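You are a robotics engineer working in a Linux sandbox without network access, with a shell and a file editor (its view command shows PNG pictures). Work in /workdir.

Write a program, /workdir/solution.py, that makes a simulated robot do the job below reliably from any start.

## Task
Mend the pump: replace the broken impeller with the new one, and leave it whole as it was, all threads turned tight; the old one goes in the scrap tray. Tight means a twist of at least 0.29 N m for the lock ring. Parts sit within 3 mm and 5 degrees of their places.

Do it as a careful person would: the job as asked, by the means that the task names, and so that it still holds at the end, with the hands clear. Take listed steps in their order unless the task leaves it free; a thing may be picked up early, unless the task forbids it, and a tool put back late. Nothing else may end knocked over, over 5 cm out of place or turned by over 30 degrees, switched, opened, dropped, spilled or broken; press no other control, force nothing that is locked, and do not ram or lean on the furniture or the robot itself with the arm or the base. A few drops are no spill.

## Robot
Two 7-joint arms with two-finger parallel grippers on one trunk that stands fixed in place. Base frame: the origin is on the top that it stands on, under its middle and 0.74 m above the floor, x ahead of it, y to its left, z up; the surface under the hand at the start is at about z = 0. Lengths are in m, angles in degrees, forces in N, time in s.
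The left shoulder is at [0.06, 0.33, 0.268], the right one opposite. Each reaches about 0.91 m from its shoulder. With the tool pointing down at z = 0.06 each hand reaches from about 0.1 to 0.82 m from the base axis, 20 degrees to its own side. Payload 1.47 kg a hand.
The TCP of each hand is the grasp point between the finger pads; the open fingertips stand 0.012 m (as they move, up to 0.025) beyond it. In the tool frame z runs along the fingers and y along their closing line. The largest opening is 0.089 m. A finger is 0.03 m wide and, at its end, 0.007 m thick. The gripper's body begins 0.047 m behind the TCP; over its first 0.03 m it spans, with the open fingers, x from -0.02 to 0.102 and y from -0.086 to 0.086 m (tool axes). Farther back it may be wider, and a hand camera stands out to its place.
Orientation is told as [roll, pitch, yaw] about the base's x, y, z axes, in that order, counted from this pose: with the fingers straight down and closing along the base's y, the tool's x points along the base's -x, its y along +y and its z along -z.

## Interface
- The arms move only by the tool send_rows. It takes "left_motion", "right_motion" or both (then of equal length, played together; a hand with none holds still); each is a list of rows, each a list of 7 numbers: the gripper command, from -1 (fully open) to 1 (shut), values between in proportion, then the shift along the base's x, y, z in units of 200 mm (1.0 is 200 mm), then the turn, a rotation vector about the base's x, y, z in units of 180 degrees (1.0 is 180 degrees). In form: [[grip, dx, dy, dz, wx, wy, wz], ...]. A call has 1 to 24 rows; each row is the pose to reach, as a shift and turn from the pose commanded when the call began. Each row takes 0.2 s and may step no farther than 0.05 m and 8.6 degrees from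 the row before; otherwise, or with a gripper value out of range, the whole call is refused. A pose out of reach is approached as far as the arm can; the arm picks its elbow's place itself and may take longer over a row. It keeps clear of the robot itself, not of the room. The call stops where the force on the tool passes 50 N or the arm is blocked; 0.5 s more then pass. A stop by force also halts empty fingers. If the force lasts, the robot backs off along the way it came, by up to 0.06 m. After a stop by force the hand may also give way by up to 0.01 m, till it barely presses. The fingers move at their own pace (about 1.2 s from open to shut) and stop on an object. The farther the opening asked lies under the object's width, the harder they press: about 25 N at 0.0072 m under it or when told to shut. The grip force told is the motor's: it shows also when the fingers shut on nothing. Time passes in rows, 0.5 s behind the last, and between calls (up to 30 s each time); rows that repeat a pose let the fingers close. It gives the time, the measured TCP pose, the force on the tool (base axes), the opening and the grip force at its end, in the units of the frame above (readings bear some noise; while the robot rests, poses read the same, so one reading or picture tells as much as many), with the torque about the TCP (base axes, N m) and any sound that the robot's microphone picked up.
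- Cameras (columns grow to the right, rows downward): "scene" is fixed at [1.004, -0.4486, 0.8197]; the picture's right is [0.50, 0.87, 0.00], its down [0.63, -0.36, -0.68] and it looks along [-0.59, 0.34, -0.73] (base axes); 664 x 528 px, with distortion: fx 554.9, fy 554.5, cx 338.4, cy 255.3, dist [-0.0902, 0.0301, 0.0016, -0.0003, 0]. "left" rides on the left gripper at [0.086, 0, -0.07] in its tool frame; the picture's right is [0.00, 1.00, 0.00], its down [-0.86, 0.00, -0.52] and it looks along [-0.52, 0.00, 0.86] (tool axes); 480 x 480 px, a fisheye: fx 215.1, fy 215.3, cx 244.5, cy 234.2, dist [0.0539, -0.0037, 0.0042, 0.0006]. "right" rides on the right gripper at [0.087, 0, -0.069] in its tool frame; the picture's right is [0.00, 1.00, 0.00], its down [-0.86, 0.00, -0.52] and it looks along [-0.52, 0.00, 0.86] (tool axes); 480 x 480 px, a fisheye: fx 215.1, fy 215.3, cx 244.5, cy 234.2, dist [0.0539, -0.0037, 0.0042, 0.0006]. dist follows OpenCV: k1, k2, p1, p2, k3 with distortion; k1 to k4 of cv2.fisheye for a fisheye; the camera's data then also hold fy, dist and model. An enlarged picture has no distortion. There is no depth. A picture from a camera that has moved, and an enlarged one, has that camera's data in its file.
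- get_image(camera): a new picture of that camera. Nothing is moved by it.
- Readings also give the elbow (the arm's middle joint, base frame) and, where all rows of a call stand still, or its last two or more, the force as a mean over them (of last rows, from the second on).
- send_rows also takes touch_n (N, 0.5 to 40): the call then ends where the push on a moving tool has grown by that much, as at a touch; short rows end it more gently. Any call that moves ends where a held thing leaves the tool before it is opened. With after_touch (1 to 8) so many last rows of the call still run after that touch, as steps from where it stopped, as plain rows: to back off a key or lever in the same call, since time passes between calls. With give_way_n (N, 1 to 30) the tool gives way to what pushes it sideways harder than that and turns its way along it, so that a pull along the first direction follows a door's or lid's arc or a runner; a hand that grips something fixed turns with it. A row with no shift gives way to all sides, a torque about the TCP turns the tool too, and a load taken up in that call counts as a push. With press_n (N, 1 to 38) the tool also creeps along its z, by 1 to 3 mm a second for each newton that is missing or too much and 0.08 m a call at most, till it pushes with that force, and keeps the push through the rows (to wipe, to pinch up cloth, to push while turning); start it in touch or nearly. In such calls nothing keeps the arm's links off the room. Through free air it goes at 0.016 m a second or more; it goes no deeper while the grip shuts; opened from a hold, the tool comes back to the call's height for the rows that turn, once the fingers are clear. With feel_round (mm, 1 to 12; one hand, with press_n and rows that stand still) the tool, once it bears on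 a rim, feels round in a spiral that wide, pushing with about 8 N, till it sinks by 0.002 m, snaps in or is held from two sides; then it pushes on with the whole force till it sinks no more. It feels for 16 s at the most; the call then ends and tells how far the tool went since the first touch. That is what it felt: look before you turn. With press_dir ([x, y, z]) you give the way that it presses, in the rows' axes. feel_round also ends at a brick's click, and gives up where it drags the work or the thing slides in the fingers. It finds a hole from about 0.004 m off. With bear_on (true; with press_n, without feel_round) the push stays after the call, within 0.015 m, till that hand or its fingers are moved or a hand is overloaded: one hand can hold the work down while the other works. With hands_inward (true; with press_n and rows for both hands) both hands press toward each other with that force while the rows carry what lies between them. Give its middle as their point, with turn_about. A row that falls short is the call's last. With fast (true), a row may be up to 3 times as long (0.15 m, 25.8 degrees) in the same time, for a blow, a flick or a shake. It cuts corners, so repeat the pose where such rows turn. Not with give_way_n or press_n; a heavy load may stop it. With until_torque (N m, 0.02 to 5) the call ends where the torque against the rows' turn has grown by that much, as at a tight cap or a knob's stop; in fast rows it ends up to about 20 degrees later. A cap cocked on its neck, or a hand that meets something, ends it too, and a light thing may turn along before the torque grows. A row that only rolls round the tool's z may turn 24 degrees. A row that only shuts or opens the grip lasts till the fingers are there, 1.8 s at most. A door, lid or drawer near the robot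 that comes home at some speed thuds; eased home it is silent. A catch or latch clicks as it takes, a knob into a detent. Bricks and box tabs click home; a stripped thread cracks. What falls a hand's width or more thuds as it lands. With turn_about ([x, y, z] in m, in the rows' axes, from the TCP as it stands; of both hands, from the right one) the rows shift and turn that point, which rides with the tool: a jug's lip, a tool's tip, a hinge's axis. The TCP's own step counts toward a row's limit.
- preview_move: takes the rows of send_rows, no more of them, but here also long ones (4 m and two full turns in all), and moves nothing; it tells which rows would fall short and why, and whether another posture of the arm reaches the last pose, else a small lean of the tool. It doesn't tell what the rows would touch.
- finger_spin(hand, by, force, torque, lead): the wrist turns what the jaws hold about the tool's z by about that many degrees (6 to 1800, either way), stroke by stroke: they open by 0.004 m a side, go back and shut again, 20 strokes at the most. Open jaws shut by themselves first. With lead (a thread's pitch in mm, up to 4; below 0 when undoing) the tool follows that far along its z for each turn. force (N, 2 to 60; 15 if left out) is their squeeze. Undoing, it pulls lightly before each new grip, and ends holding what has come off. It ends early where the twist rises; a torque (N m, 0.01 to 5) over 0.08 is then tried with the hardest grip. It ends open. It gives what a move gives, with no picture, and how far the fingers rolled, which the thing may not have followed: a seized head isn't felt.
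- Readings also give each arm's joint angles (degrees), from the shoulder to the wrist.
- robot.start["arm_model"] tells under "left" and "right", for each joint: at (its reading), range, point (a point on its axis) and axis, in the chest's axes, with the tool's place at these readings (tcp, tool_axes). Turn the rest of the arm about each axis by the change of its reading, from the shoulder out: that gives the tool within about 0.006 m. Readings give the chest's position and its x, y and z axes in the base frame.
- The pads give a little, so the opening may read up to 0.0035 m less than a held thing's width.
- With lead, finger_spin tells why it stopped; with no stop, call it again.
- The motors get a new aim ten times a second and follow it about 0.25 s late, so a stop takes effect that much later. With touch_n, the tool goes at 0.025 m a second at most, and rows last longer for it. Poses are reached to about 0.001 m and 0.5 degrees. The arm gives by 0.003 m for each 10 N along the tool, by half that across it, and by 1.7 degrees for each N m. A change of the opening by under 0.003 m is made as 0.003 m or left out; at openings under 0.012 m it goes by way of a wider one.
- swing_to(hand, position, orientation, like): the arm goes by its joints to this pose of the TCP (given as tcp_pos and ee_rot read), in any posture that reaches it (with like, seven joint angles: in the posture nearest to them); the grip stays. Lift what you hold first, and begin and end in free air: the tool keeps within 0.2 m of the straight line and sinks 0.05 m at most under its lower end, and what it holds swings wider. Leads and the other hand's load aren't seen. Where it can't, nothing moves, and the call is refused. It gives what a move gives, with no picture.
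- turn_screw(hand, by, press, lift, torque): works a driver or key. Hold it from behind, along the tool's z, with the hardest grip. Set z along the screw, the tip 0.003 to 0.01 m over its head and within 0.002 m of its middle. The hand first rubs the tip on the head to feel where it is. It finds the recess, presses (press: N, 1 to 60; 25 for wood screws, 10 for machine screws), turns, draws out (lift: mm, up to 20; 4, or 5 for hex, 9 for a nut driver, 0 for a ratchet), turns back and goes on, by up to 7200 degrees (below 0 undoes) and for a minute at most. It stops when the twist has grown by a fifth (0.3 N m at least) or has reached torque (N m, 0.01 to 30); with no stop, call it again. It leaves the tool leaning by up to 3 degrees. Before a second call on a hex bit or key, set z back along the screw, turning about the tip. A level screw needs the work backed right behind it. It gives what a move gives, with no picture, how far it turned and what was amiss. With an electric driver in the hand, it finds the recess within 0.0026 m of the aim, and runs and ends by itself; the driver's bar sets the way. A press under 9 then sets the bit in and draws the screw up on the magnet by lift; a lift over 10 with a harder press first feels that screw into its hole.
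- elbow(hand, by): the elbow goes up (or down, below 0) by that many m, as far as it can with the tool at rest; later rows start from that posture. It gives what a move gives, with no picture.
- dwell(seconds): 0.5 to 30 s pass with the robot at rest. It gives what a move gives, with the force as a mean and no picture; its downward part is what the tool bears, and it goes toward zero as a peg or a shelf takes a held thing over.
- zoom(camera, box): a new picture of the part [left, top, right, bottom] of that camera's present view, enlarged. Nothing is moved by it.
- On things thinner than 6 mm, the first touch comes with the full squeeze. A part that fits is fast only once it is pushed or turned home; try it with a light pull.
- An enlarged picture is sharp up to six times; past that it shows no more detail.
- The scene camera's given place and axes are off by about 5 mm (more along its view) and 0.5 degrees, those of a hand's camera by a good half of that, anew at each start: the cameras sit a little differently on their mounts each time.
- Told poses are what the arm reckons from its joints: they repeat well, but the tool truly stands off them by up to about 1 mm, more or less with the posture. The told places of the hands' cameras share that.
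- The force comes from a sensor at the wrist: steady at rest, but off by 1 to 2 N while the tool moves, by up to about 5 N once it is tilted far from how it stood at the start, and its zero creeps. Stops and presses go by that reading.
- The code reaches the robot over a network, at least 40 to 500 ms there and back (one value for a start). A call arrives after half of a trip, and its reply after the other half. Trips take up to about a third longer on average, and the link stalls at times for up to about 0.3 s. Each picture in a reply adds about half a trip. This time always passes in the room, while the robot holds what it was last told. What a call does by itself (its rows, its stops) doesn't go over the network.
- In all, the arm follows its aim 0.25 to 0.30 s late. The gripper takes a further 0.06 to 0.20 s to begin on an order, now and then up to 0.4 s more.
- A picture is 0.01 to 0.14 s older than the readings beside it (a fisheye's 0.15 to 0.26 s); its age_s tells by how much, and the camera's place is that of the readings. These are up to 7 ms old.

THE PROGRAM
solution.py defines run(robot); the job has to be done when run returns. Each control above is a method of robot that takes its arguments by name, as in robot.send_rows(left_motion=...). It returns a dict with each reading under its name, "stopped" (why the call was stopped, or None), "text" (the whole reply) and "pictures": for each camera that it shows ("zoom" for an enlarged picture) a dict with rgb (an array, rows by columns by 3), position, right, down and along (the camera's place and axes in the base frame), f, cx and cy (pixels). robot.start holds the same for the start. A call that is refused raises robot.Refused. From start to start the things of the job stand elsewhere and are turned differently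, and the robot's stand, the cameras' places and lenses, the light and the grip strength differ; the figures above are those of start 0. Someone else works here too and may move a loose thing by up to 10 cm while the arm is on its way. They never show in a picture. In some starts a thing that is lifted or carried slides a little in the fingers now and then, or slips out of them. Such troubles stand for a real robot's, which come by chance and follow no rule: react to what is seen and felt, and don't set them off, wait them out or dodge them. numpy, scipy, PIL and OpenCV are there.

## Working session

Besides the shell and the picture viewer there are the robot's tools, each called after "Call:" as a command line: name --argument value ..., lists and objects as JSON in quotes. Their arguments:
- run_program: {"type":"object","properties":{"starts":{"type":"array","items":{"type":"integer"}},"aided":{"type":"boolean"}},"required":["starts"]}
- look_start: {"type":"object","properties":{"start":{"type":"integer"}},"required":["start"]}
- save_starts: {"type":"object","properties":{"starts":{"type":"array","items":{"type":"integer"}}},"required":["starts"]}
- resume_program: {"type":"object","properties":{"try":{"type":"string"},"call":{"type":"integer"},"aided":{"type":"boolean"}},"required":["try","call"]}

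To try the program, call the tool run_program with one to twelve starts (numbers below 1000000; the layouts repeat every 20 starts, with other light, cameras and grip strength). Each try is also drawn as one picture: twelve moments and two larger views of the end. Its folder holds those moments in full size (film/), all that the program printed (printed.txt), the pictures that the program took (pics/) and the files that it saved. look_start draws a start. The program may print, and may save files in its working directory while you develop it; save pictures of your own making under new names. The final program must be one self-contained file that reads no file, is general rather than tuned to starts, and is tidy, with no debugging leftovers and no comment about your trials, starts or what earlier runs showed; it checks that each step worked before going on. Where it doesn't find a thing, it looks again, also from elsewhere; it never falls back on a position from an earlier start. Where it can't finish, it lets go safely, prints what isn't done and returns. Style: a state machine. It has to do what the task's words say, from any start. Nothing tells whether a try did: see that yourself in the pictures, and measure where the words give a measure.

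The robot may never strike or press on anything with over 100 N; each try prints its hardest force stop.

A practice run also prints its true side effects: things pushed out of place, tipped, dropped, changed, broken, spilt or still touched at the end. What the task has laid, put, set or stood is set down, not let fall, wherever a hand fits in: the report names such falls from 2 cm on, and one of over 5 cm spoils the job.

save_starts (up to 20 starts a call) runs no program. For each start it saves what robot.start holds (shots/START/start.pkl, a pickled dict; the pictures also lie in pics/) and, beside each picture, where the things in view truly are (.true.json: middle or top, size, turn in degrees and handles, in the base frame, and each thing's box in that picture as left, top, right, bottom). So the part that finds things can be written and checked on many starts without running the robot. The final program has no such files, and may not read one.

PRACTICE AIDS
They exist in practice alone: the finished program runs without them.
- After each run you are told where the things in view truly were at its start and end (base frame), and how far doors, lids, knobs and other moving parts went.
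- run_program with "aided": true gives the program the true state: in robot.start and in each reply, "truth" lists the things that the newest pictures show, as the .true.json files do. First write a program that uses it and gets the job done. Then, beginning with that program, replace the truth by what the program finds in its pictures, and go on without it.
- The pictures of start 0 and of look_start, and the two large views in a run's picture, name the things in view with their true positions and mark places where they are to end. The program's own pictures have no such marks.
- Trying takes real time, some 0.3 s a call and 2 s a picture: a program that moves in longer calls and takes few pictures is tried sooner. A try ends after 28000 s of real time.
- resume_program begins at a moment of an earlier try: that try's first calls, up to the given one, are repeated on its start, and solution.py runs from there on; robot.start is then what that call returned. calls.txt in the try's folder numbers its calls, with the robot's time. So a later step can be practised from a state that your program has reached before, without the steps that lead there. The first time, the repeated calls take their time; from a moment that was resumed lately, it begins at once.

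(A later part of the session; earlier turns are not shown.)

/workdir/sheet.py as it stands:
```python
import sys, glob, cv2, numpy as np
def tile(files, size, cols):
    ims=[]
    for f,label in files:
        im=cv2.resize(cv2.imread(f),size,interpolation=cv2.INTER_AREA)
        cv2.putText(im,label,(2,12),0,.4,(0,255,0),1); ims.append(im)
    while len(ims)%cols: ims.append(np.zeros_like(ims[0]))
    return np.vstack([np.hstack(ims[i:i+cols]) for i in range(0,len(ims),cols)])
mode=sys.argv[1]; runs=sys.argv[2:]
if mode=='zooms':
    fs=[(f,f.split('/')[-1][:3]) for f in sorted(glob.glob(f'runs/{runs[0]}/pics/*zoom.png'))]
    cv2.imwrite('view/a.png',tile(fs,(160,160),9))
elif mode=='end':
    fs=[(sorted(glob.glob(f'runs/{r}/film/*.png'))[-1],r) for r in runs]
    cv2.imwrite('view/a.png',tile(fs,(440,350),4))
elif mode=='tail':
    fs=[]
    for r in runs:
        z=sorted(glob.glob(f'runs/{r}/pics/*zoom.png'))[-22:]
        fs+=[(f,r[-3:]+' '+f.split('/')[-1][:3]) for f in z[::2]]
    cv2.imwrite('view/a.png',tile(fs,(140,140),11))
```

```bash
cd /workdir && sed -n 1,420p solution.py
```

```text
"""Mend the pump: take it apart, scrap the broken impeller, fit the new one and close it tight."""
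import math
from collections import Counter, namedtuple
from contextlib import suppress
from functools import cached_property
from operator import attrgetter

import cv2
import numpy as np
from scipy import ndimage
from scipy.spatial import ConvexHull
from scipy.spatial.transform import Rotation

# Lengths are in m, angles in degrees, forces in N and torques in N m.

# ---------------------------------------------------------------------------- geometry

UP = np.array([0.0, 0.0, 1.0])
TOOL_DOWN = np.diag([-1.0, 1.0, -1.0])
TABLE_MIDDLE = np.array([0.4, 0.0, 0.0])


def norm(vectors):
    return np.linalg.norm(vectors, axis=-1)


def unit(vectors):
    return vectors / np.maximum(norm(vectors), 1e-12)[..., None]


def at(point, z):
    return np.array([point[0], point[1], z], float)


def apart(a, b):
    """Distance as seen from above."""
    return norm((np.asarray(a) - b)[..., :2])


def wrap(angle):
    return (angle + 180.0) % 360.0 - 180.0


def heading(vector):
    return math.degrees(math.atan2(vector[1], vector[0]))


def angle_between(a, b):
    return math.degrees(math.atan2(norm(np.cross(a, b)), a @ b))


def turn(vector):
    return Rotation.from_rotvec(vector, degrees=True).as_matrix()


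def turn_of(matrix):
    return Rotation.from_matrix(matrix).as_rotvec(degrees=True)


def swing(a, b):
    """The shortest turn that takes direction a to direction b."""
    return turn(unit(np.cross(a, b) + [1e-9, 0.0, 0.0]) * angle_between(a, b))


def ramp(value, zero, one):
    return np.clip((value - zero) / (one - zero), 0.0, 1.0)


class Frame(namedtuple("Frame", "pos rot")):
    """A place and three axes (the columns of rot)."""

    def local(self, points):
        return (points - self.pos) @ self.rot

    def world(self, points):
        return self.pos + points @ self.rot.T

    def moved(self, shift):
        return Frame(self.pos + shift, self.rot)

    def at_height(self, z):
        return Frame(at(self.pos, z), self.rot)

    def is_like(self, other, distance, angle):
        return norm(self.pos - other.pos) < distance and norm(turn_of(self.rot @ other.rot.T)) < angle


class Pose(namedtuple("Pose", "foot axis")):
    """Where a round part is: the middle of its lower end and the direction of its axis."""

    def point(self, height):
        return self.foot + self.axis * height

    def moved(self, shift):
        return Pose(self.foot + shift, self.axis)

    def within(self, frame):
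        return Pose(frame.local(self.foot), self.axis @ frame.rot)

    def out_of(self, frame):
        return Pose(frame.world(self.foot), frame.rot @ self.axis)

    @property
    def tilt(self):
        return angle_between(self.axis, UP)

    @property
    def frame(self):
        return Frame(self.foot, swing(UP, self.axis))


# ---------------------------------------------------------------------------- the parts

Tube = namedtuple("Tube", "bore radius bottom top smooth", defaults=[True])
Rim = namedtuple("Rim", "radius height slack", defaults=[0.0])


class Part:
    """A solid of revolution: a stack of tubes, and the rims that show as edges in a picture."""

    def __init__(self, name, colour, tubes, rims, coloured=slice(None), seat=0.0, hold=0.0, width=0.0,
                 rests=(0.0,), rock=0.0):
        self.name, self.colour, self.tubes, self.rims = name, colour, tubes, rims
        self.height = max(tube.top for tube in tubes)
        self.radius = max(tube.radius for tube in tubes)
        self.coloured = tubes[coloured]
        self.seat = seat      # height of its foot in the pump
        self.hold = hold      # height of the TCP over its foot in a good grip
        self.width = width    # opening of the fingers in that grip
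        self.rests = rests    # tilts at which it stays put on a table
        self.rock = rock      # how far off such a tilt it still rocks into it

    def middle(self, pose):
        return pose.point(self.height / 2)

    def lowest(self, pose):
        level = math.hypot(*pose.axis[:2])
        return min(pose.point(h)[2] - tube.radius * level for tube in self.tubes for h in (tube.bottom, tube.top))

    def highest(self, pose):
        return -self.lowest(Pose(-pose.foot, -pose.axis))

    def contains(self, pose, points):
        height = (points - pose.foot) @ pose.axis
        radius = norm(points - pose.foot - height[..., None] * pose.axis)
        skin = 0.0003
        return np.any([(radius >= t.bore + skin * (t.bore > 0)) & (radius < t.radius - skin)
                       & (height > t.bottom) & (height < t.top) for t in self.tubes], axis=0)

    def centred(self, point, axis):
        return Pose(point - axis * self.height / 2, axis)


def impeller(name, colour):
    """A dark rotor on a neck, a disc with vanes and a stem with a chamfered end."""
    tubes = [Tube(0.0, 0.008, 0.0, 0.001, False), Tube(0.0, 0.009, 0.001, 0.0296),
             Tube(0.0, 0.006, 0.0296, 0.0336, False), Tube(0.0, 0.0166, 0.0336, 0.0357),
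             Tube(0.0, 0.015, 0.0357, 0.043, False), Tube(0.0, 0.00605, 0.043, 0.0679),
             Tube(0.0, 0.005, 0.0679, 0.069, False)]
    rims = [Rim(0.0087, 0.0005, 0.0004), Rim(0.0166, 0.0336, 0.0002), Rim(0.0166, 0.0357, 0.0002),
            Rim(0.00605, 0.0679, 0.0002)]
    return Part(name, colour, tubes, rims, coloured=slice(3, None), seat=0.040, hold=0.076, width=0.012,
                rests=(0.0, 77.0), rock=7.0)


RING = Part("lock ring", "yellow",
            [Tube(0.0239, 0.0286, 0.0, 0.016), Tube(0.0145, 0.0286, 0.016, 0.019),
             Tube(0.0145, 0.0275, 0.019, 0.020, False)],
            [Rim(0.0145, 0.020), Rim(0.0145, 0.016), Rim(0.0239, 0.0),
             Rim(0.0286, 0.019, 0.0005), Rim(0.0286, 0.0005, 0.0005)],
            seat=0.079, hold=0.024, width=0.057, rests=(0.0, 90.0, 180.0), rock=14.0)
COVER = Part("cover", "blue",
             [Tube(0.0089, 0.018, 0.0, 0.0059), Tube(0.0089, 0.0231, 0.0059, 0.01), Tube(0.0089, 0.0124, 0.01, 0.046)],
             [Rim(0.0089, 0.046), Rim(0.0124, 0.046), Rim(0.0231, 0.01), Rim(0.0231, 0.0059),
              Rim(0.018, 0.0), Rim(0.0089, 0.0)],
             seat=0.085, hold=0.046, width=0.024, rests=(0.0, 106.4), rock=28.0)
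OLD = impeller("broken impeller", "brown")
NEW = impeller("new impeller", "white")
HOUSING = Part("pump housing", None, [Tube(0.010, 0.040, 0.0, 0.074), Tube(0.0184, 0.0225, 0.074, 0.091)], [])
CLOSED = Part("closed pump", "yellow", RING.tubes + [Tube(0.0089, 0.0125, 0.016, 0.052)],
              RING.rims + [Rim(0.0089, 0.052), Rim(0.0125, 0.052)], coloured=slice(0, 3), seat=RING.seat)


# ---------------------------------------------------------------------------- pictures

SHRINK = 3
DIRECTIONS = 8


def fingertip(gap):
    """How far the fingertips stand beyond the TCP at this opening."""
    return float(np.interp(gap, [0.03, 0.058, 0.075, 0.089], [0.0253, 0.0215, 0.0174, 0.0125]))


def tints(rgb, reference):
    """Lightness, redness and blueness against a reference colour, on a log scale."""
    r, g, b = np.moveaxis(np.log(rgb + 8.0) - np.log(reference + 8.0), -1, 0)
    return (r + g + b) / 3, r - g, b - (r + g) / 2


COLOURS = {
    "table": lambda light, red, blue: (abs(red) < 0.06) & (abs(blue) < 0.07) & (light > -0.7) & (light < 0.35),
    "yellow": lambda light, red, blue: ramp(blue, -0.55, -0.85) * ramp(red, 0.6, 0.4),
    "blue": lambda light, red, blue: ramp(blue, 0.4, 0.65) * ramp(red, -0.1, -0.22),
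    "red": lambda light, red, blue: ramp(red, 0.6, 0.85),
    "brown": lambda light, red, blue: ramp(red, 0.13, 0.2) * ramp(red, 0.6, 0.48) * ramp(blue, -0.1, -0.22)
    * ramp(blue, -1.1, -0.85),
    "white": lambda light, red, blue: ramp(blue, 0.03, 0.08) * ramp(blue, 0.36, 0.26) * ramp(light, -0.85, -0.05)
    * ramp(abs(red), 0.22, 0.14),
}


class View:
    """One picture with the means to project into it. hand is the tool's frame and the opening, if it rides on one."""

    def __init__(self, camera, picture, hand=None):
        self.camera, self.picture, self.hand = camera, picture, hand
        self.told = Frame(np.array(picture["position"]), np.array([picture[k] for k in ("right", "down", "along")]).T)
        self.masks = {}

    @property
    def eye(self):
        error = self.camera.error
        return Frame(self.told.world(error[:3]), self.told.rot @ turn(error[3:]))

    @cached_property
    def smooth(self):
        return cv2.GaussianBlur(self.picture["rgb"].astype(np.float32), (0, 0), 0.7 if "dist" in self.picture else 1.2)

    @cached_property
    def edge_maps(self):
        """For each of a few directions, how clear an edge across it runs near each pixel of the shrunken picture."""
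        gx, gy = (cv2.Sobel(self.smooth, cv2.CV_32F, *order, scale=0.125) for order in ((1, 0), (0, 1)))
        level = cv2.blur(self.smooth.mean(axis=-1), (15, 15)) + 40.0
        maps = []
        for a in np.arange(DIRECTIONS) * math.pi / DIRECTIONS:
            across, along = norm(gx * math.cos(a) + gy * math.sin(a)), norm(gy * math.cos(a) - gx * math.sin(a))
            clear = cv2.GaussianBlur(ramp((across - 1.8 * along) / level, 0.008, 0.03).astype(np.float32), (0, 0), 1.0)
            near = cv2.GaussianBlur(cv2.dilate(clear, np.ones((3, 3), np.uint8)), (0, 0), 1.5)
            maps.append(cv2.resize(near, None, fx=1 / SHRINK, fy=1 / SHRINK, interpolation=cv2.INTER_AREA))
        return maps

    def mask(self, colour):
        if colour not in self.masks:
            self.masks[colour] = COLOURS[colour](*tints(self.smooth, self.camera.table)).astype(np.float32)
        return self.masks[colour]

    def project(self, points):
        """Pixels of the points; far outside of the picture for those that the lens doesn't take in."""
        x, y, z = np.moveaxis(self.eye.local(points), -1, 0)
        lens = self.picture
        if lens.get("model") == "fisheye":
            angle = np.arctan2(np.hypot(x, y), z)
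            bent = angle * np.polyval([*lens["dist"][::-1], 1.0], angle ** 2) / np.maximum(np.hypot(x, y), 1e-9)
            u, v, seen = x * bent, y * bent, angle < 1.1
        else:
            u, v, seen = x / np.maximum(z, 0.01), y / np.maximum(z, 0.01), z > 0.01
            if "dist" in lens:
                k1, k2, p1, p2, k3 = lens["dist"]
                r2 = u * u + v * v
                bent, seen = np.polyval([k3, k2, k1, 1.0], r2), seen & (r2 < 1.2)
                u, v = (u * bent + 2 * p1 * u * v + p2 * (r2 + 2 * u * u),
                        v * bent + 2 * p2 * u * v + p1 * (r2 + 2 * v * v))
        pixels = np.stack([lens["cx"] + lens["f"] * u, lens["cy"] + lens.get("fy", lens["f"]) * v], axis=-1)
        return np.where(seen[..., None], pixels, -1e4)

    def on_plane(self, pixel, point, normal):
        """Where the ray through a pixel of an enlarged picture meets a plane."""
        lens, eye = self.picture, self.eye
        ray = eye.rot @ [pixel[0] - lens["cx"], pixel[1] - lens["cy"], lens["f"]]
        return eye.pos + ray * ((point - eye.pos) @ normal) / (ray @ normal)

    def onto_floor(self, part, pose, floor):
        """The part's pose, moved along the line of sight till it rests on a floor of that height."""
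        middle = part.middle(pose)
        sight = middle - self.eye.pos
        return pose.moved(sight * (floor - part.lowest(pose)) / sight[2])

    def scale(self, points):
        """Pixels to a metre at these points."""
        return self.picture["f"] / norm(points - self.eye.pos)

    def shows(self, points, margin=0):
        """Which points lie in the picture and aren't behind the gripper's body."""
        pixels = self.project(points)
        size = np.array(self.picture["rgb"].shape[1::-1])
        shown = ((pixels >= margin) & (pixels <= size - 1 - margin)).all(axis=-1)
        if self.hand:
            sight = (points - self.eye.pos) @ self.hand[0].rot
            shown &= -sight[..., 0] < 1.9 * sight[..., 2]
        return shown

    def behind_fingers(self, points):
        if not self.hand:
            return np.zeros(len(points), bool)
        tool, gap = self.hand
        eye = tool.local(self.eye.pos)
        sight = tool.local(points) - eye
        steps = np.minimum(np.arange(0.06, 0.15, 0.0015), norm(sight)[:, None])
        x, y, z = np.moveaxis(eye + unit(sight)[:, None] * steps[..., None], -1, 0)
        back, aside = fingertip(gap) - z, abs(y) - gap / 2
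        return ((abs(x) < 0.017) & (back > -0.002) & (aside > -0.001)
                & (aside < 0.014 + 1.5 * np.maximum(back - 0.03, 0.0))).any(axis=1)

    def sample(self, image, pixels):
        """The image's values at pixels given as a table with two or more dimensions; zero outside of it."""
        pixels = pixels.astype(np.float32)
        return cv2.remap(image, pixels[..., 0], pixels[..., 1], cv2.INTER_LINEAR)

    def from_above(self, colour, grid):
        """Where the colour shows on a grid of points."""
        return self.sample(self.mask(colour), self.project(grid)) * self.shows(grid)


def table_grid(z, step, centre=(0.42, 0.0), half=(0.52, 0.62)):
    xs, ys = (np.arange(c - h, c + h + step / 2, step) for c, h in zip(centre, half))
    return np.stack(np.broadcast_arrays(xs[:, None], ys[None, :], z), axis=-1)


class Camera:
    """A camera, the colour that the bare table has for it, and the measured error of its told place."""

    def __init__(self, robot, name, arm=None):
        self.robot, self.name, self.arm = robot, name, arm
        self.error = np.zeros(6)
        self.first = self.view(robot.start["pictures"][name])
        if arm:
            self.mount = Frame(arm.tool.local(self.first.told.pos), arm.tool.rot.T @ self.first.told.rot)
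        ground = table_grid(0.0, 0.006, (0.35, 0.0), (0.25, 0.35))
        colours = self.first.sample(self.first.smooth, self.first.project(ground))[self.first.shows(ground)]
        self.table = self.commonest(colours) if len(colours) else np.full(3, 128.0)

    @staticmethod
    def commonest(colours):
        """The colour that most of these share, leaving aside blacks and whites."""
        light, red, blue = tints(colours, np.full(3, 128.0))
        tint = np.stack([red, blue, light / 4], axis=-1)
        likeness = [(norm(tint - t) < 0.05) & (light > -0.8) for t in tint[::max(1, len(tint) // 200)]]
        return np.median(colours[max(likeness, key=np.count_nonzero)], axis=0)

    def view(self, picture):
        return View(self, picture, self.arm and (self.arm.tool, self.arm.gap))

    def wide(self):
        return self.view(self.robot.get_image(camera=self.name)["pictures"][self.name])

    def close_up(self, point, radius):
        """An enlarged picture of what lies within radius of the point, or None if that is out of view."""
        present = self.view(self.first.picture)
        if self.arm:
            present.told = Frame(self.arm.tool.world(self.mount.pos), self.arm.tool.rot @ self.mount.rot)
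        if not present.shows(point, margin=8):
            return None
        size = np.array(present.picture["rgb"].shape[1::-1])
        half = np.clip(radius * present.scale(point), size.min() / 12, size.min() / 3)
        middle = np.clip(present.project(point), half, size - half)
        box = [int(round(edge)) for edge in (*(middle - half), *(middle + half))]
        return self.view(self.robot.zoom(camera=self.name, box=box)["pictures"]["zoom"])


# ---------------------------------------------------------------------------- finding parts in pictures

Fit = namedtuple("Fit", "pose score")
by_score = attrgetter("score")


def unhidden(points, view, solids):
    """Which of the points the view sees past the hand and the solids (parts with poses)."""
    sight = points[:, None] + unit(view.eye.pos - points)[:, None] * np.arange(0.0008, 0.06, 0.0012)[:, None]
    seen = view.shows(points, margin=4) & ~view.behind_fingers(points)
    for part, pose in solids:
        seen &= ~part.contains(pose, sight).any(axis=1)
    return seen


def outline(part, pose, view, others=()):
    """Points on the part's edges that the view can see, the edges' directions and the slack of the model there."""
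    frame = pose.frame
    eye = frame.local(view.eye.pos)
    rows = []
    for rim in part.rims:
        for a in np.linspace(0.0, 2 * math.pi, max(24, int(rim.radius * 4000)), endpoint=False):
            rows.append((rim.radius, a, rim.height, 1.0, rim.slack))
    for tube in part.tubes:
        if tube.smooth and tube.radius < math.hypot(*eye[:2]):
            slack = max([rim.slack for rim in part.rims if rim.radius == tube.radius], default=0.0)
            for side in (-1, 1):
                a = math.atan2(eye[1], eye[0]) + side * math.acos(tube.radius / math.hypot(*eye[:2]))
                rows += [(tube.radius, a, h, 0.0, slack) for h in np.arange(tube.bottom + 0.001, tube.top, 0.002)]
    radius, a, height, is_rim, slack = np.array(rows).T
    points = frame.world(np.stack([radius * np.cos(a), radius * np.sin(a), height], axis=-1))
    along = np.stack([-np.sin(a) * is_rim, np.cos(a) * is_rim, 1.0 - is_rim], axis=-1) @ frame.rot.T
    seen = unhidden(points, view, [(part, pose), *others])
    return points[seen], along[seen], slack[seen]


def shares(view, points):
    """Weights for the points of an outline, so that each bit of it in the picture counts once."""
    cells = np.round(view.project(points) / (0.002 * view.scale(points.mean(axis=0)))) @ [1.0, 1e4]
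    _, which, counts = np.unique(cells, return_inverse=True, return_counts=True)
    return 1.0 / counts[which]


def colour_share(part, pose, view, others=()):
    """How much of the part's visible surface has its colour."""
    a = np.linspace(0.0, 2 * math.pi, 24, endpoint=False)
    circle = np.stack([np.cos(a), np.sin(a), 0 * a], axis=-1)
    points = pose.frame.world(np.vstack([circle * (tube.radius - 0.002) + UP * (tube.bottom + tube.top) / 2
                                         for tube in part.coloured]))
    points = points[unhidden(points, view, others)]
    return float(view.sample(view.mask(part.colour), view.project(points)[None]).mean()) if len(points) else 0.0


def edge_offsets(view, points, along, reach):
    """For each point: how far off the nearest clear edge lies (px), how clear it is, and px per m of shift."""
    pixels = view.project(points)
    slopes = np.stack([view.project(points + 1e-4 * e) - pixels for e in np.eye(3)], axis=-1) / 1e-4
    tangent = unit(np.einsum("nij,nj->ni", slopes, along))
    normal = tangent[:, ::-1] * [1.0, -1.0]
    reach = max(2.5, reach * float(np.median(view.scale(points))))
```

Call:
run_program --starts '[310,311,312,313,314,315,316,317,318,319]' --aided false

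```text
start 310: the program ran to its end; ended at 666 s after 439 calls; force stops 0; side effects: none; picture: runs/052_start310/film.png
truly, at the start (base frame, m): new impeller middle [0.148, 0.019, 0.035], turned -154.0 degrees; pump cover middle [0.275, 0.1, 0.108], turned -90.0 degrees; lock ring middle [0.275, 0.1, 0.089], turned -90.0 degrees; broken impeller middle [0.275, 0.1, 0.075], turned -90.0 degrees; pump scrap top [0.275, 0.37, 0.004], turned -90.0 degrees; leaflet middle [0.504, -0.019, 0.133], turned -96.0 degrees; scrap tray middle [0.275, 0.37, 0.015], turned -90.0 degrees; impeller holder middle [0.24, -0.09, 0.009], turned -90.0 degrees
truly, at the end (base frame, m): pump cover middle [0.275, 0.1, 0.108], turned -90.0 degrees; lock ring middle [0.275, 0.1, 0.089], turned -23.0 degrees; broken impeller middle [0.279, 0.357, 0.039], turned -66.0 degrees; pump scrap top [0.275, 0.37, 0.004], turned -90.0 degrees; leaflet middle [0.504, -0.019, 0.133], turned -96.0 degrees; impeller holder middle [0.24, -0.09, 0.009], turned -90.0 degrees; scrap tray middle [0.275, 0.37, 0.015], turned -90.0 degrees
The pump is mended; its lock ring was turned tight with 0.45 N m.

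start 311: the program ran to its end; ended at 765 s after 455 calls; force stops 0; side effects: none; picture: runs/052_start311/film.png
truly, at the start (base frame, m): new impeller middle [0.195, -0.051, 0.035], turned 154.0 degrees; pump cover middle [0.225, 0.05, 0.108], turned -90.0 degrees; lock ring middle [0.225, 0.05, 0.089], turned -90.0 degrees; broken impeller middle [0.225, 0.05, 0.075], turned -90.0 degrees; pump scrap top [0.225, 0.32, 0.004], turned -90.0 degrees; leaflet middle [0.543, 0.108, 0.133], turned -89.0 degrees; scrap tray middle [0.225, 0.32, 0.015], turned -90.0 degrees; impeller holder middle [0.19, -0.14, 0.009], turned -90.0 degrees
truly, at the end (base frame, m): pump cover middle [0.225, 0.05, 0.108], turned -88.0 degrees; lock ring middle [0.225, 0.05, 0.089], turned -18.0 degrees; broken impeller middle [0.226, 0.311, 0.039], turned -98.0 degrees; pump scrap top [0.225, 0.32, 0.004], turned -90.0 degrees; impeller holder middle [0.19, -0.14, 0.009], turned -90.0 degrees; leaflet middle [0.543, 0.108, 0.133], turned -89.0 degrees; scrap tray middle [0.225, 0.32, 0.015], turned -90.0 degrees
The pump is mended; its lock ring was turned tight with 0.45 N m.

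start 312: the program ran to its end; ended at 691 s after 483 calls; force stops 0; side effects: none; picture: runs/052_start312/film.png
truly, at the start (base frame, m): new impeller middle [0.66, 0.002, 0.035], turned -161.0 degrees; pump cover middle [0.55, -0.075, 0.108], turned 0.0 degrees; lock ring middle [0.55, -0.075, 0.089], turned 0.0 degrees; pump scrap top [0.28, -0.075, 0.004], turned 0.0 degrees; leaflet middle [0.513, 0.177, 0.133], turned 12.0 degrees; scrap tray middle [0.28, -0.075, 0.015], turned 0.0 degrees
truly, at the end (base frame, m): new impeller middle [0.55, -0.074, 0.075], turned 168.0 degrees; pump cover middle [0.55, -0.075, 0.108], turned 4.0 degrees; lock ring middle [0.55, -0.075, 0.089], turned 87.0 degrees; broken impeller middle [0.29, -0.072, 0.039], turned -9.0 degrees; pump scrap top [0.28, -0.075, 0.004], turned 0.0 degrees; leaflet middle [0.513, 0.177, 0.133], turned 12.0 degrees; impeller holder middle [0.74, -0.11, 0.009], turned 0.0 degrees; scrap tray middle [0.28, -0.075, 0.015], turned 0.0 degrees
The new impeller slipped out of the fingers.
The pump is mended; its lock ring was turned tight with 0.45 N m.

start 313: the program ran to its end; ended at 615 s after 451 calls; force stops 0; side effects: none; picture: runs/052_start313/film.png
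truly, at the start (base frame, m): new impeller middle [0.315, 0.131, 0.035], turned 42.0 degrees; pump cover middle [0.225, 0.05, 0.108], turned -90.0 degrees; lock ring middle [0.225, 0.05, 0.089], turned -90.0 degrees; broken impeller middle [0.225, 0.05, 0.075], turned -90.0 degrees; pump scrap top [0.225, 0.32, 0.004], turned -90.0 degrees; leaflet middle [0.591, 0.115, 0.133], turned -84.0 degrees; scrap tray middle [0.225, 0.32, 0.015], turned -90.0 degrees; impeller holder middle [0.19, -0.14, 0.009], turned -90.0 degrees
truly, at the end (base frame, m): pump cover middle [0.225, 0.05, 0.108], turned -84.0 degrees; lock ring middle [0.225, 0.05, 0.089], turned 3.0 degrees; broken impeller middle [0.226, 0.314, 0.039], turned 83.0 degrees; pump scrap top [0.225, 0.32, 0.004], turned -90.0 degrees; impeller holder middle [0.19, -0.14, 0.009], turned -90.0 degrees; scrap tray middle [0.225, 0.32, 0.015], turned -90.0 degrees; leaflet middle [0.591, 0.115, 0.133], turned -84.0 degrees
The pump is mended; its lock ring was turned tight with 0.45 N m.

start 314: the program ran to its end; ended at 666 s after 437 calls; force stops 0; side effects: none; picture: runs/052_start314/film.png
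truly, at the start (base frame, m): new impeller middle [0.134, 0.055, 0.035], turned 168.0 degrees; pump cover middle [0.225, 0.0, 0.108], turned -90.0 degrees; lock ring middle [0.225, 0.0, 0.089], turned -90.0 degrees; pump scrap top [0.225, 0.27, 0.004], turned -90.0 degrees; leaflet middle [0.567, 0.065, 0.133], turned -102.0 degrees; scrap tray middle [0.225, 0.27, 0.015], turned -90.0 degrees
truly, at the end (base frame, m): pump cover middle [0.225, 0.001, 0.108], turned -87.0 degrees; lock ring middle [0.225, 0.0, 0.089], turned -1.0 degrees; broken impeller middle [0.229, 0.259, 0.039], turned -169.0 degrees; pump scrap top [0.225, 0.27, 0.004], turned -90.0 degrees; impeller holder middle [0.19, -0.19, 0.009], turned -90.0 degrees; leaflet middle [0.567, 0.065, 0.133], turned -102.0 degrees; scrap tray middle [0.225, 0.27, 0.015], turned -90.0 degrees
The pump is mended; its lock ring was turned tight with 0.45 N m.

start 315: the program ran to its end; ended at 647 s after 475 calls; force stops 0; side effects: none; picture: runs/052_start315/film.png
truly, at the start (base frame, m): new impeller middle [0.092, 0.018, 0.035], turned -5.0 degrees; pump cover middle [0.225, 0.0, 0.108], turned -90.0 degrees; lock ring middle [0.225, 0.0, 0.089], turned -90.0 degrees; broken impeller middle [0.225, 0.0, 0.075], turned -90.0 degrees; pump scrap top [0.225, 0.27, 0.004], turned -90.0 degrees; scrap tray middle [0.225, 0.27, 0.015], turned -90.0 degrees; leaflet middle [0.586, 0.037, 0.133], turned -94.0 degrees; impeller holder middle [0.19, -0.19, 0.009], turned -90.0 degrees
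truly, at the end (base frame, m): pump cover middle [0.225, 0.0, 0.108], turned -86.0 degrees; lock ring middle [0.225, 0.0, 0.089], turned 3.0 degrees; broken impeller middle [0.23, 0.26, 0.039], turned -169.0 degrees; pump scrap top [0.225, 0.27, 0.004], turned -90.0 degrees; impeller holder middle [0.19, -0.19, 0.009], turned -90.0 degrees; scrap tray middle [0.225, 0.27, 0.015], turned -90.0 degrees; leaflet middle [0.586, 0.037, 0.133], turned -94.0 degrees
The pump is mended; its lock ring was turned tight with 0.45 N m.

start 316: the program ran to its end; ended at 632 s after 443 calls; force stops 0; side effects: none; picture: runs/052_start316/film.png
truly, at the start (base frame, m): new impeller middle [0.427, 0.241, 0.035], turned -45.0 degrees; pump cover middle [0.45, 0.075, 0.108], turned 180.0 degrees; lock ring middle [0.45, 0.075, 0.089], turned 180.0 degrees; pump scrap top [0.72, 0.075, 0.004], turned 180.0 degrees; impeller holder middle [0.371, 0.21, 0.009], turned -147.0 degrees; leaflet middle [0.478, -0.282, 0.133], turned -163.0 degrees; scrap tray middle [0.72, 0.075, 0.015], turned 180.0 degrees
truly, at the end (base frame, m): pump cover middle [0.45, 0.075, 0.108], turned 179.0 degrees; lock ring middle [0.45, 0.075, 0.089], turned -95.0 degrees; broken impeller middle [0.717, 0.068, 0.039], turned -138.0 degrees; pump scrap top [0.72, 0.075, 0.004], turned 180.0 degrees; impeller holder middle [0.371, 0.21, 0.009], turned -147.0 degrees; scrap tray middle [0.72, 0.075, 0.015], turned 180.0 degrees; leaflet middle [0.478, -0.282, 0.133], turned -163.0 degrees
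The pump is mended; its lock ring was turned tight with 0.45 N m.

start 317: the program ran to its end; ended at 728 s after 514 calls; force stops 0; side effects: none; picture: runs/052_start317/film.png
truly, at the start (base frame, m): new impeller middle [0.079, -0.176, 0.035], turned -106.0 degrees; pump cover middle [0.225, 0.05, 0.108], turned -90.0 degrees; lock ring middle [0.225, 0.05, 0.089], turned -90.0 degrees; pump scrap top [0.225, 0.32, 0.004], turned -90.0 degrees; leaflet middle [0.594, 0.104, 0.133], turned -95.0 degrees; scrap tray middle [0.225, 0.32, 0.015], turned -90.0 degrees; impeller holder middle [0.19, -0.14, 0.009], turned -90.0 degrees
truly, at the end (base frame, m): pump cover middle [0.225, 0.05, 0.108], turned -81.0 degrees; lock ring middle [0.225, 0.05, 0.089], turned -1.0 degrees; impeller holder middle [0.19, -0.14, 0.009], turned -90.0 degrees; scrap tray middle [0.225, 0.32, 0.015], turned -90.0 degrees; leaflet middle [0.594, 0.104, 0.133], turned -95.0 degrees
The pump is mended; its lock ring was turned tight with 0.45 N m.

start 318: the program ran to its end; ended at 708 s after 472 calls; force stops 0; side effects: none; picture: runs/052_start318/film.png
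truly, at the start (base frame, m): new impeller middle [0.151, -0.056, 0.035], turned -148.0 degrees; pump cover middle [0.275, 0.1, 0.108], turned -90.0 degrees; lock ring middle [0.275, 0.1, 0.089], turned -90.0 degrees; broken impeller middle [0.275, 0.1, 0.075], turned -90.0 degrees; pump scrap top [0.275, 0.37, 0.004], turned -90.0 degrees; leaflet middle [0.577, 0.07, 0.133], turned -102.0 degrees; scrap tray middle [0.275, 0.37, 0.015], turned -90.0 degrees; impeller holder middle [0.24, -0.09, 0.009], turned -90.0 degrees
truly, at the end (base frame, m): pump cover middle [0.275, 0.101, 0.108], turned -64.0 degrees; lock ring middle [0.275, 0.1, 0.089], turned -12.0 degrees; broken impeller middle [0.276, 0.36, 0.039], turned -125.0 degrees; pump scrap top [0.275, 0.37, 0.004], turned -90.0 degrees; impeller holder middle [0.24, -0.09, 0.009], turned -90.0 degrees; leaflet middle [0.577, 0.07, 0.133], turned -102.0 degrees; scrap tray middle [0.275, 0.37, 0.015], turned -90.0 degrees
The pump is mended; its lock ring was turned tight with 0.45 N m.

start 319: the program ran to its end; ended at 640 s after 456 calls; force stops 0; side effects: none; picture: runs/052_start319/film.png
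truly, at the start (base frame, m): new impeller middle [0.313, 0.146, 0.035], turned 0.0 degrees; pump cover middle [0.275, 0.05, 0.108], turned -90.0 degrees; lock ring middle [0.275, 0.05, 0.089], turned -90.0 degrees; broken impeller middle [0.275, 0.05, 0.075], turned -90.0 degrees; pump scrap top [0.275, 0.32, 0.004], turned -90.0 degrees; scrap tray middle [0.275, 0.32, 0.015], turned -90.0 degrees; leaflet middle [0.644, 0.108, 0.133], turned -81.0 degrees; impeller holder middle [0.24, -0.14, 0.009], turned -90.0 degrees
truly, at the end (base frame, m): pump cover middle [0.274, 0.05, 0.108], turned -90.0 degrees; lock ring middle [0.275, 0.05, 0.089], turned -6.0 degrees; broken impeller middle [0.281, 0.312, 0.039], turned -132.0 degrees; pump scrap top [0.275, 0.32, 0.004], turned -90.0 degrees; impeller holder middle [0.24, -0.14, 0.009], turned -90.0 degrees; scrap tray middle [0.275, 0.32, 0.015], turned -90.0 degrees; leaflet middle [0.644, 0.108, 0.133], turned -81.0 degrees
The pump is mended; its lock ring was turned tight with 0.45 N m.
```

```bash
cd /workdir && ls runs | tail -12 && python3 sheet.py end 052_start310 052_start311 052_start312 052_start313 052_start314 052_start315 052_start316 052_start317 052_start318 052_start319; ls runs/052_start317 runs/052_start317/film
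```

```text
051_start210
051_start217
052_start310
052_start311
052_start312
052_start313
052_start314
052_start315
052_start316
052_start317
052_start318
052_start319
runs/052_start317:
calls.txt
film
film.png
pics
printed.txt
solution.py

runs/052_start317/film:
00_0s.png
01_34s.png
02_56s.png
03_96s.png
04_137s.png
05_170s.png
06_236s.png
07_292s.png
08_409s.png
09_565s.png
10_627s.png
11_728s.png
```

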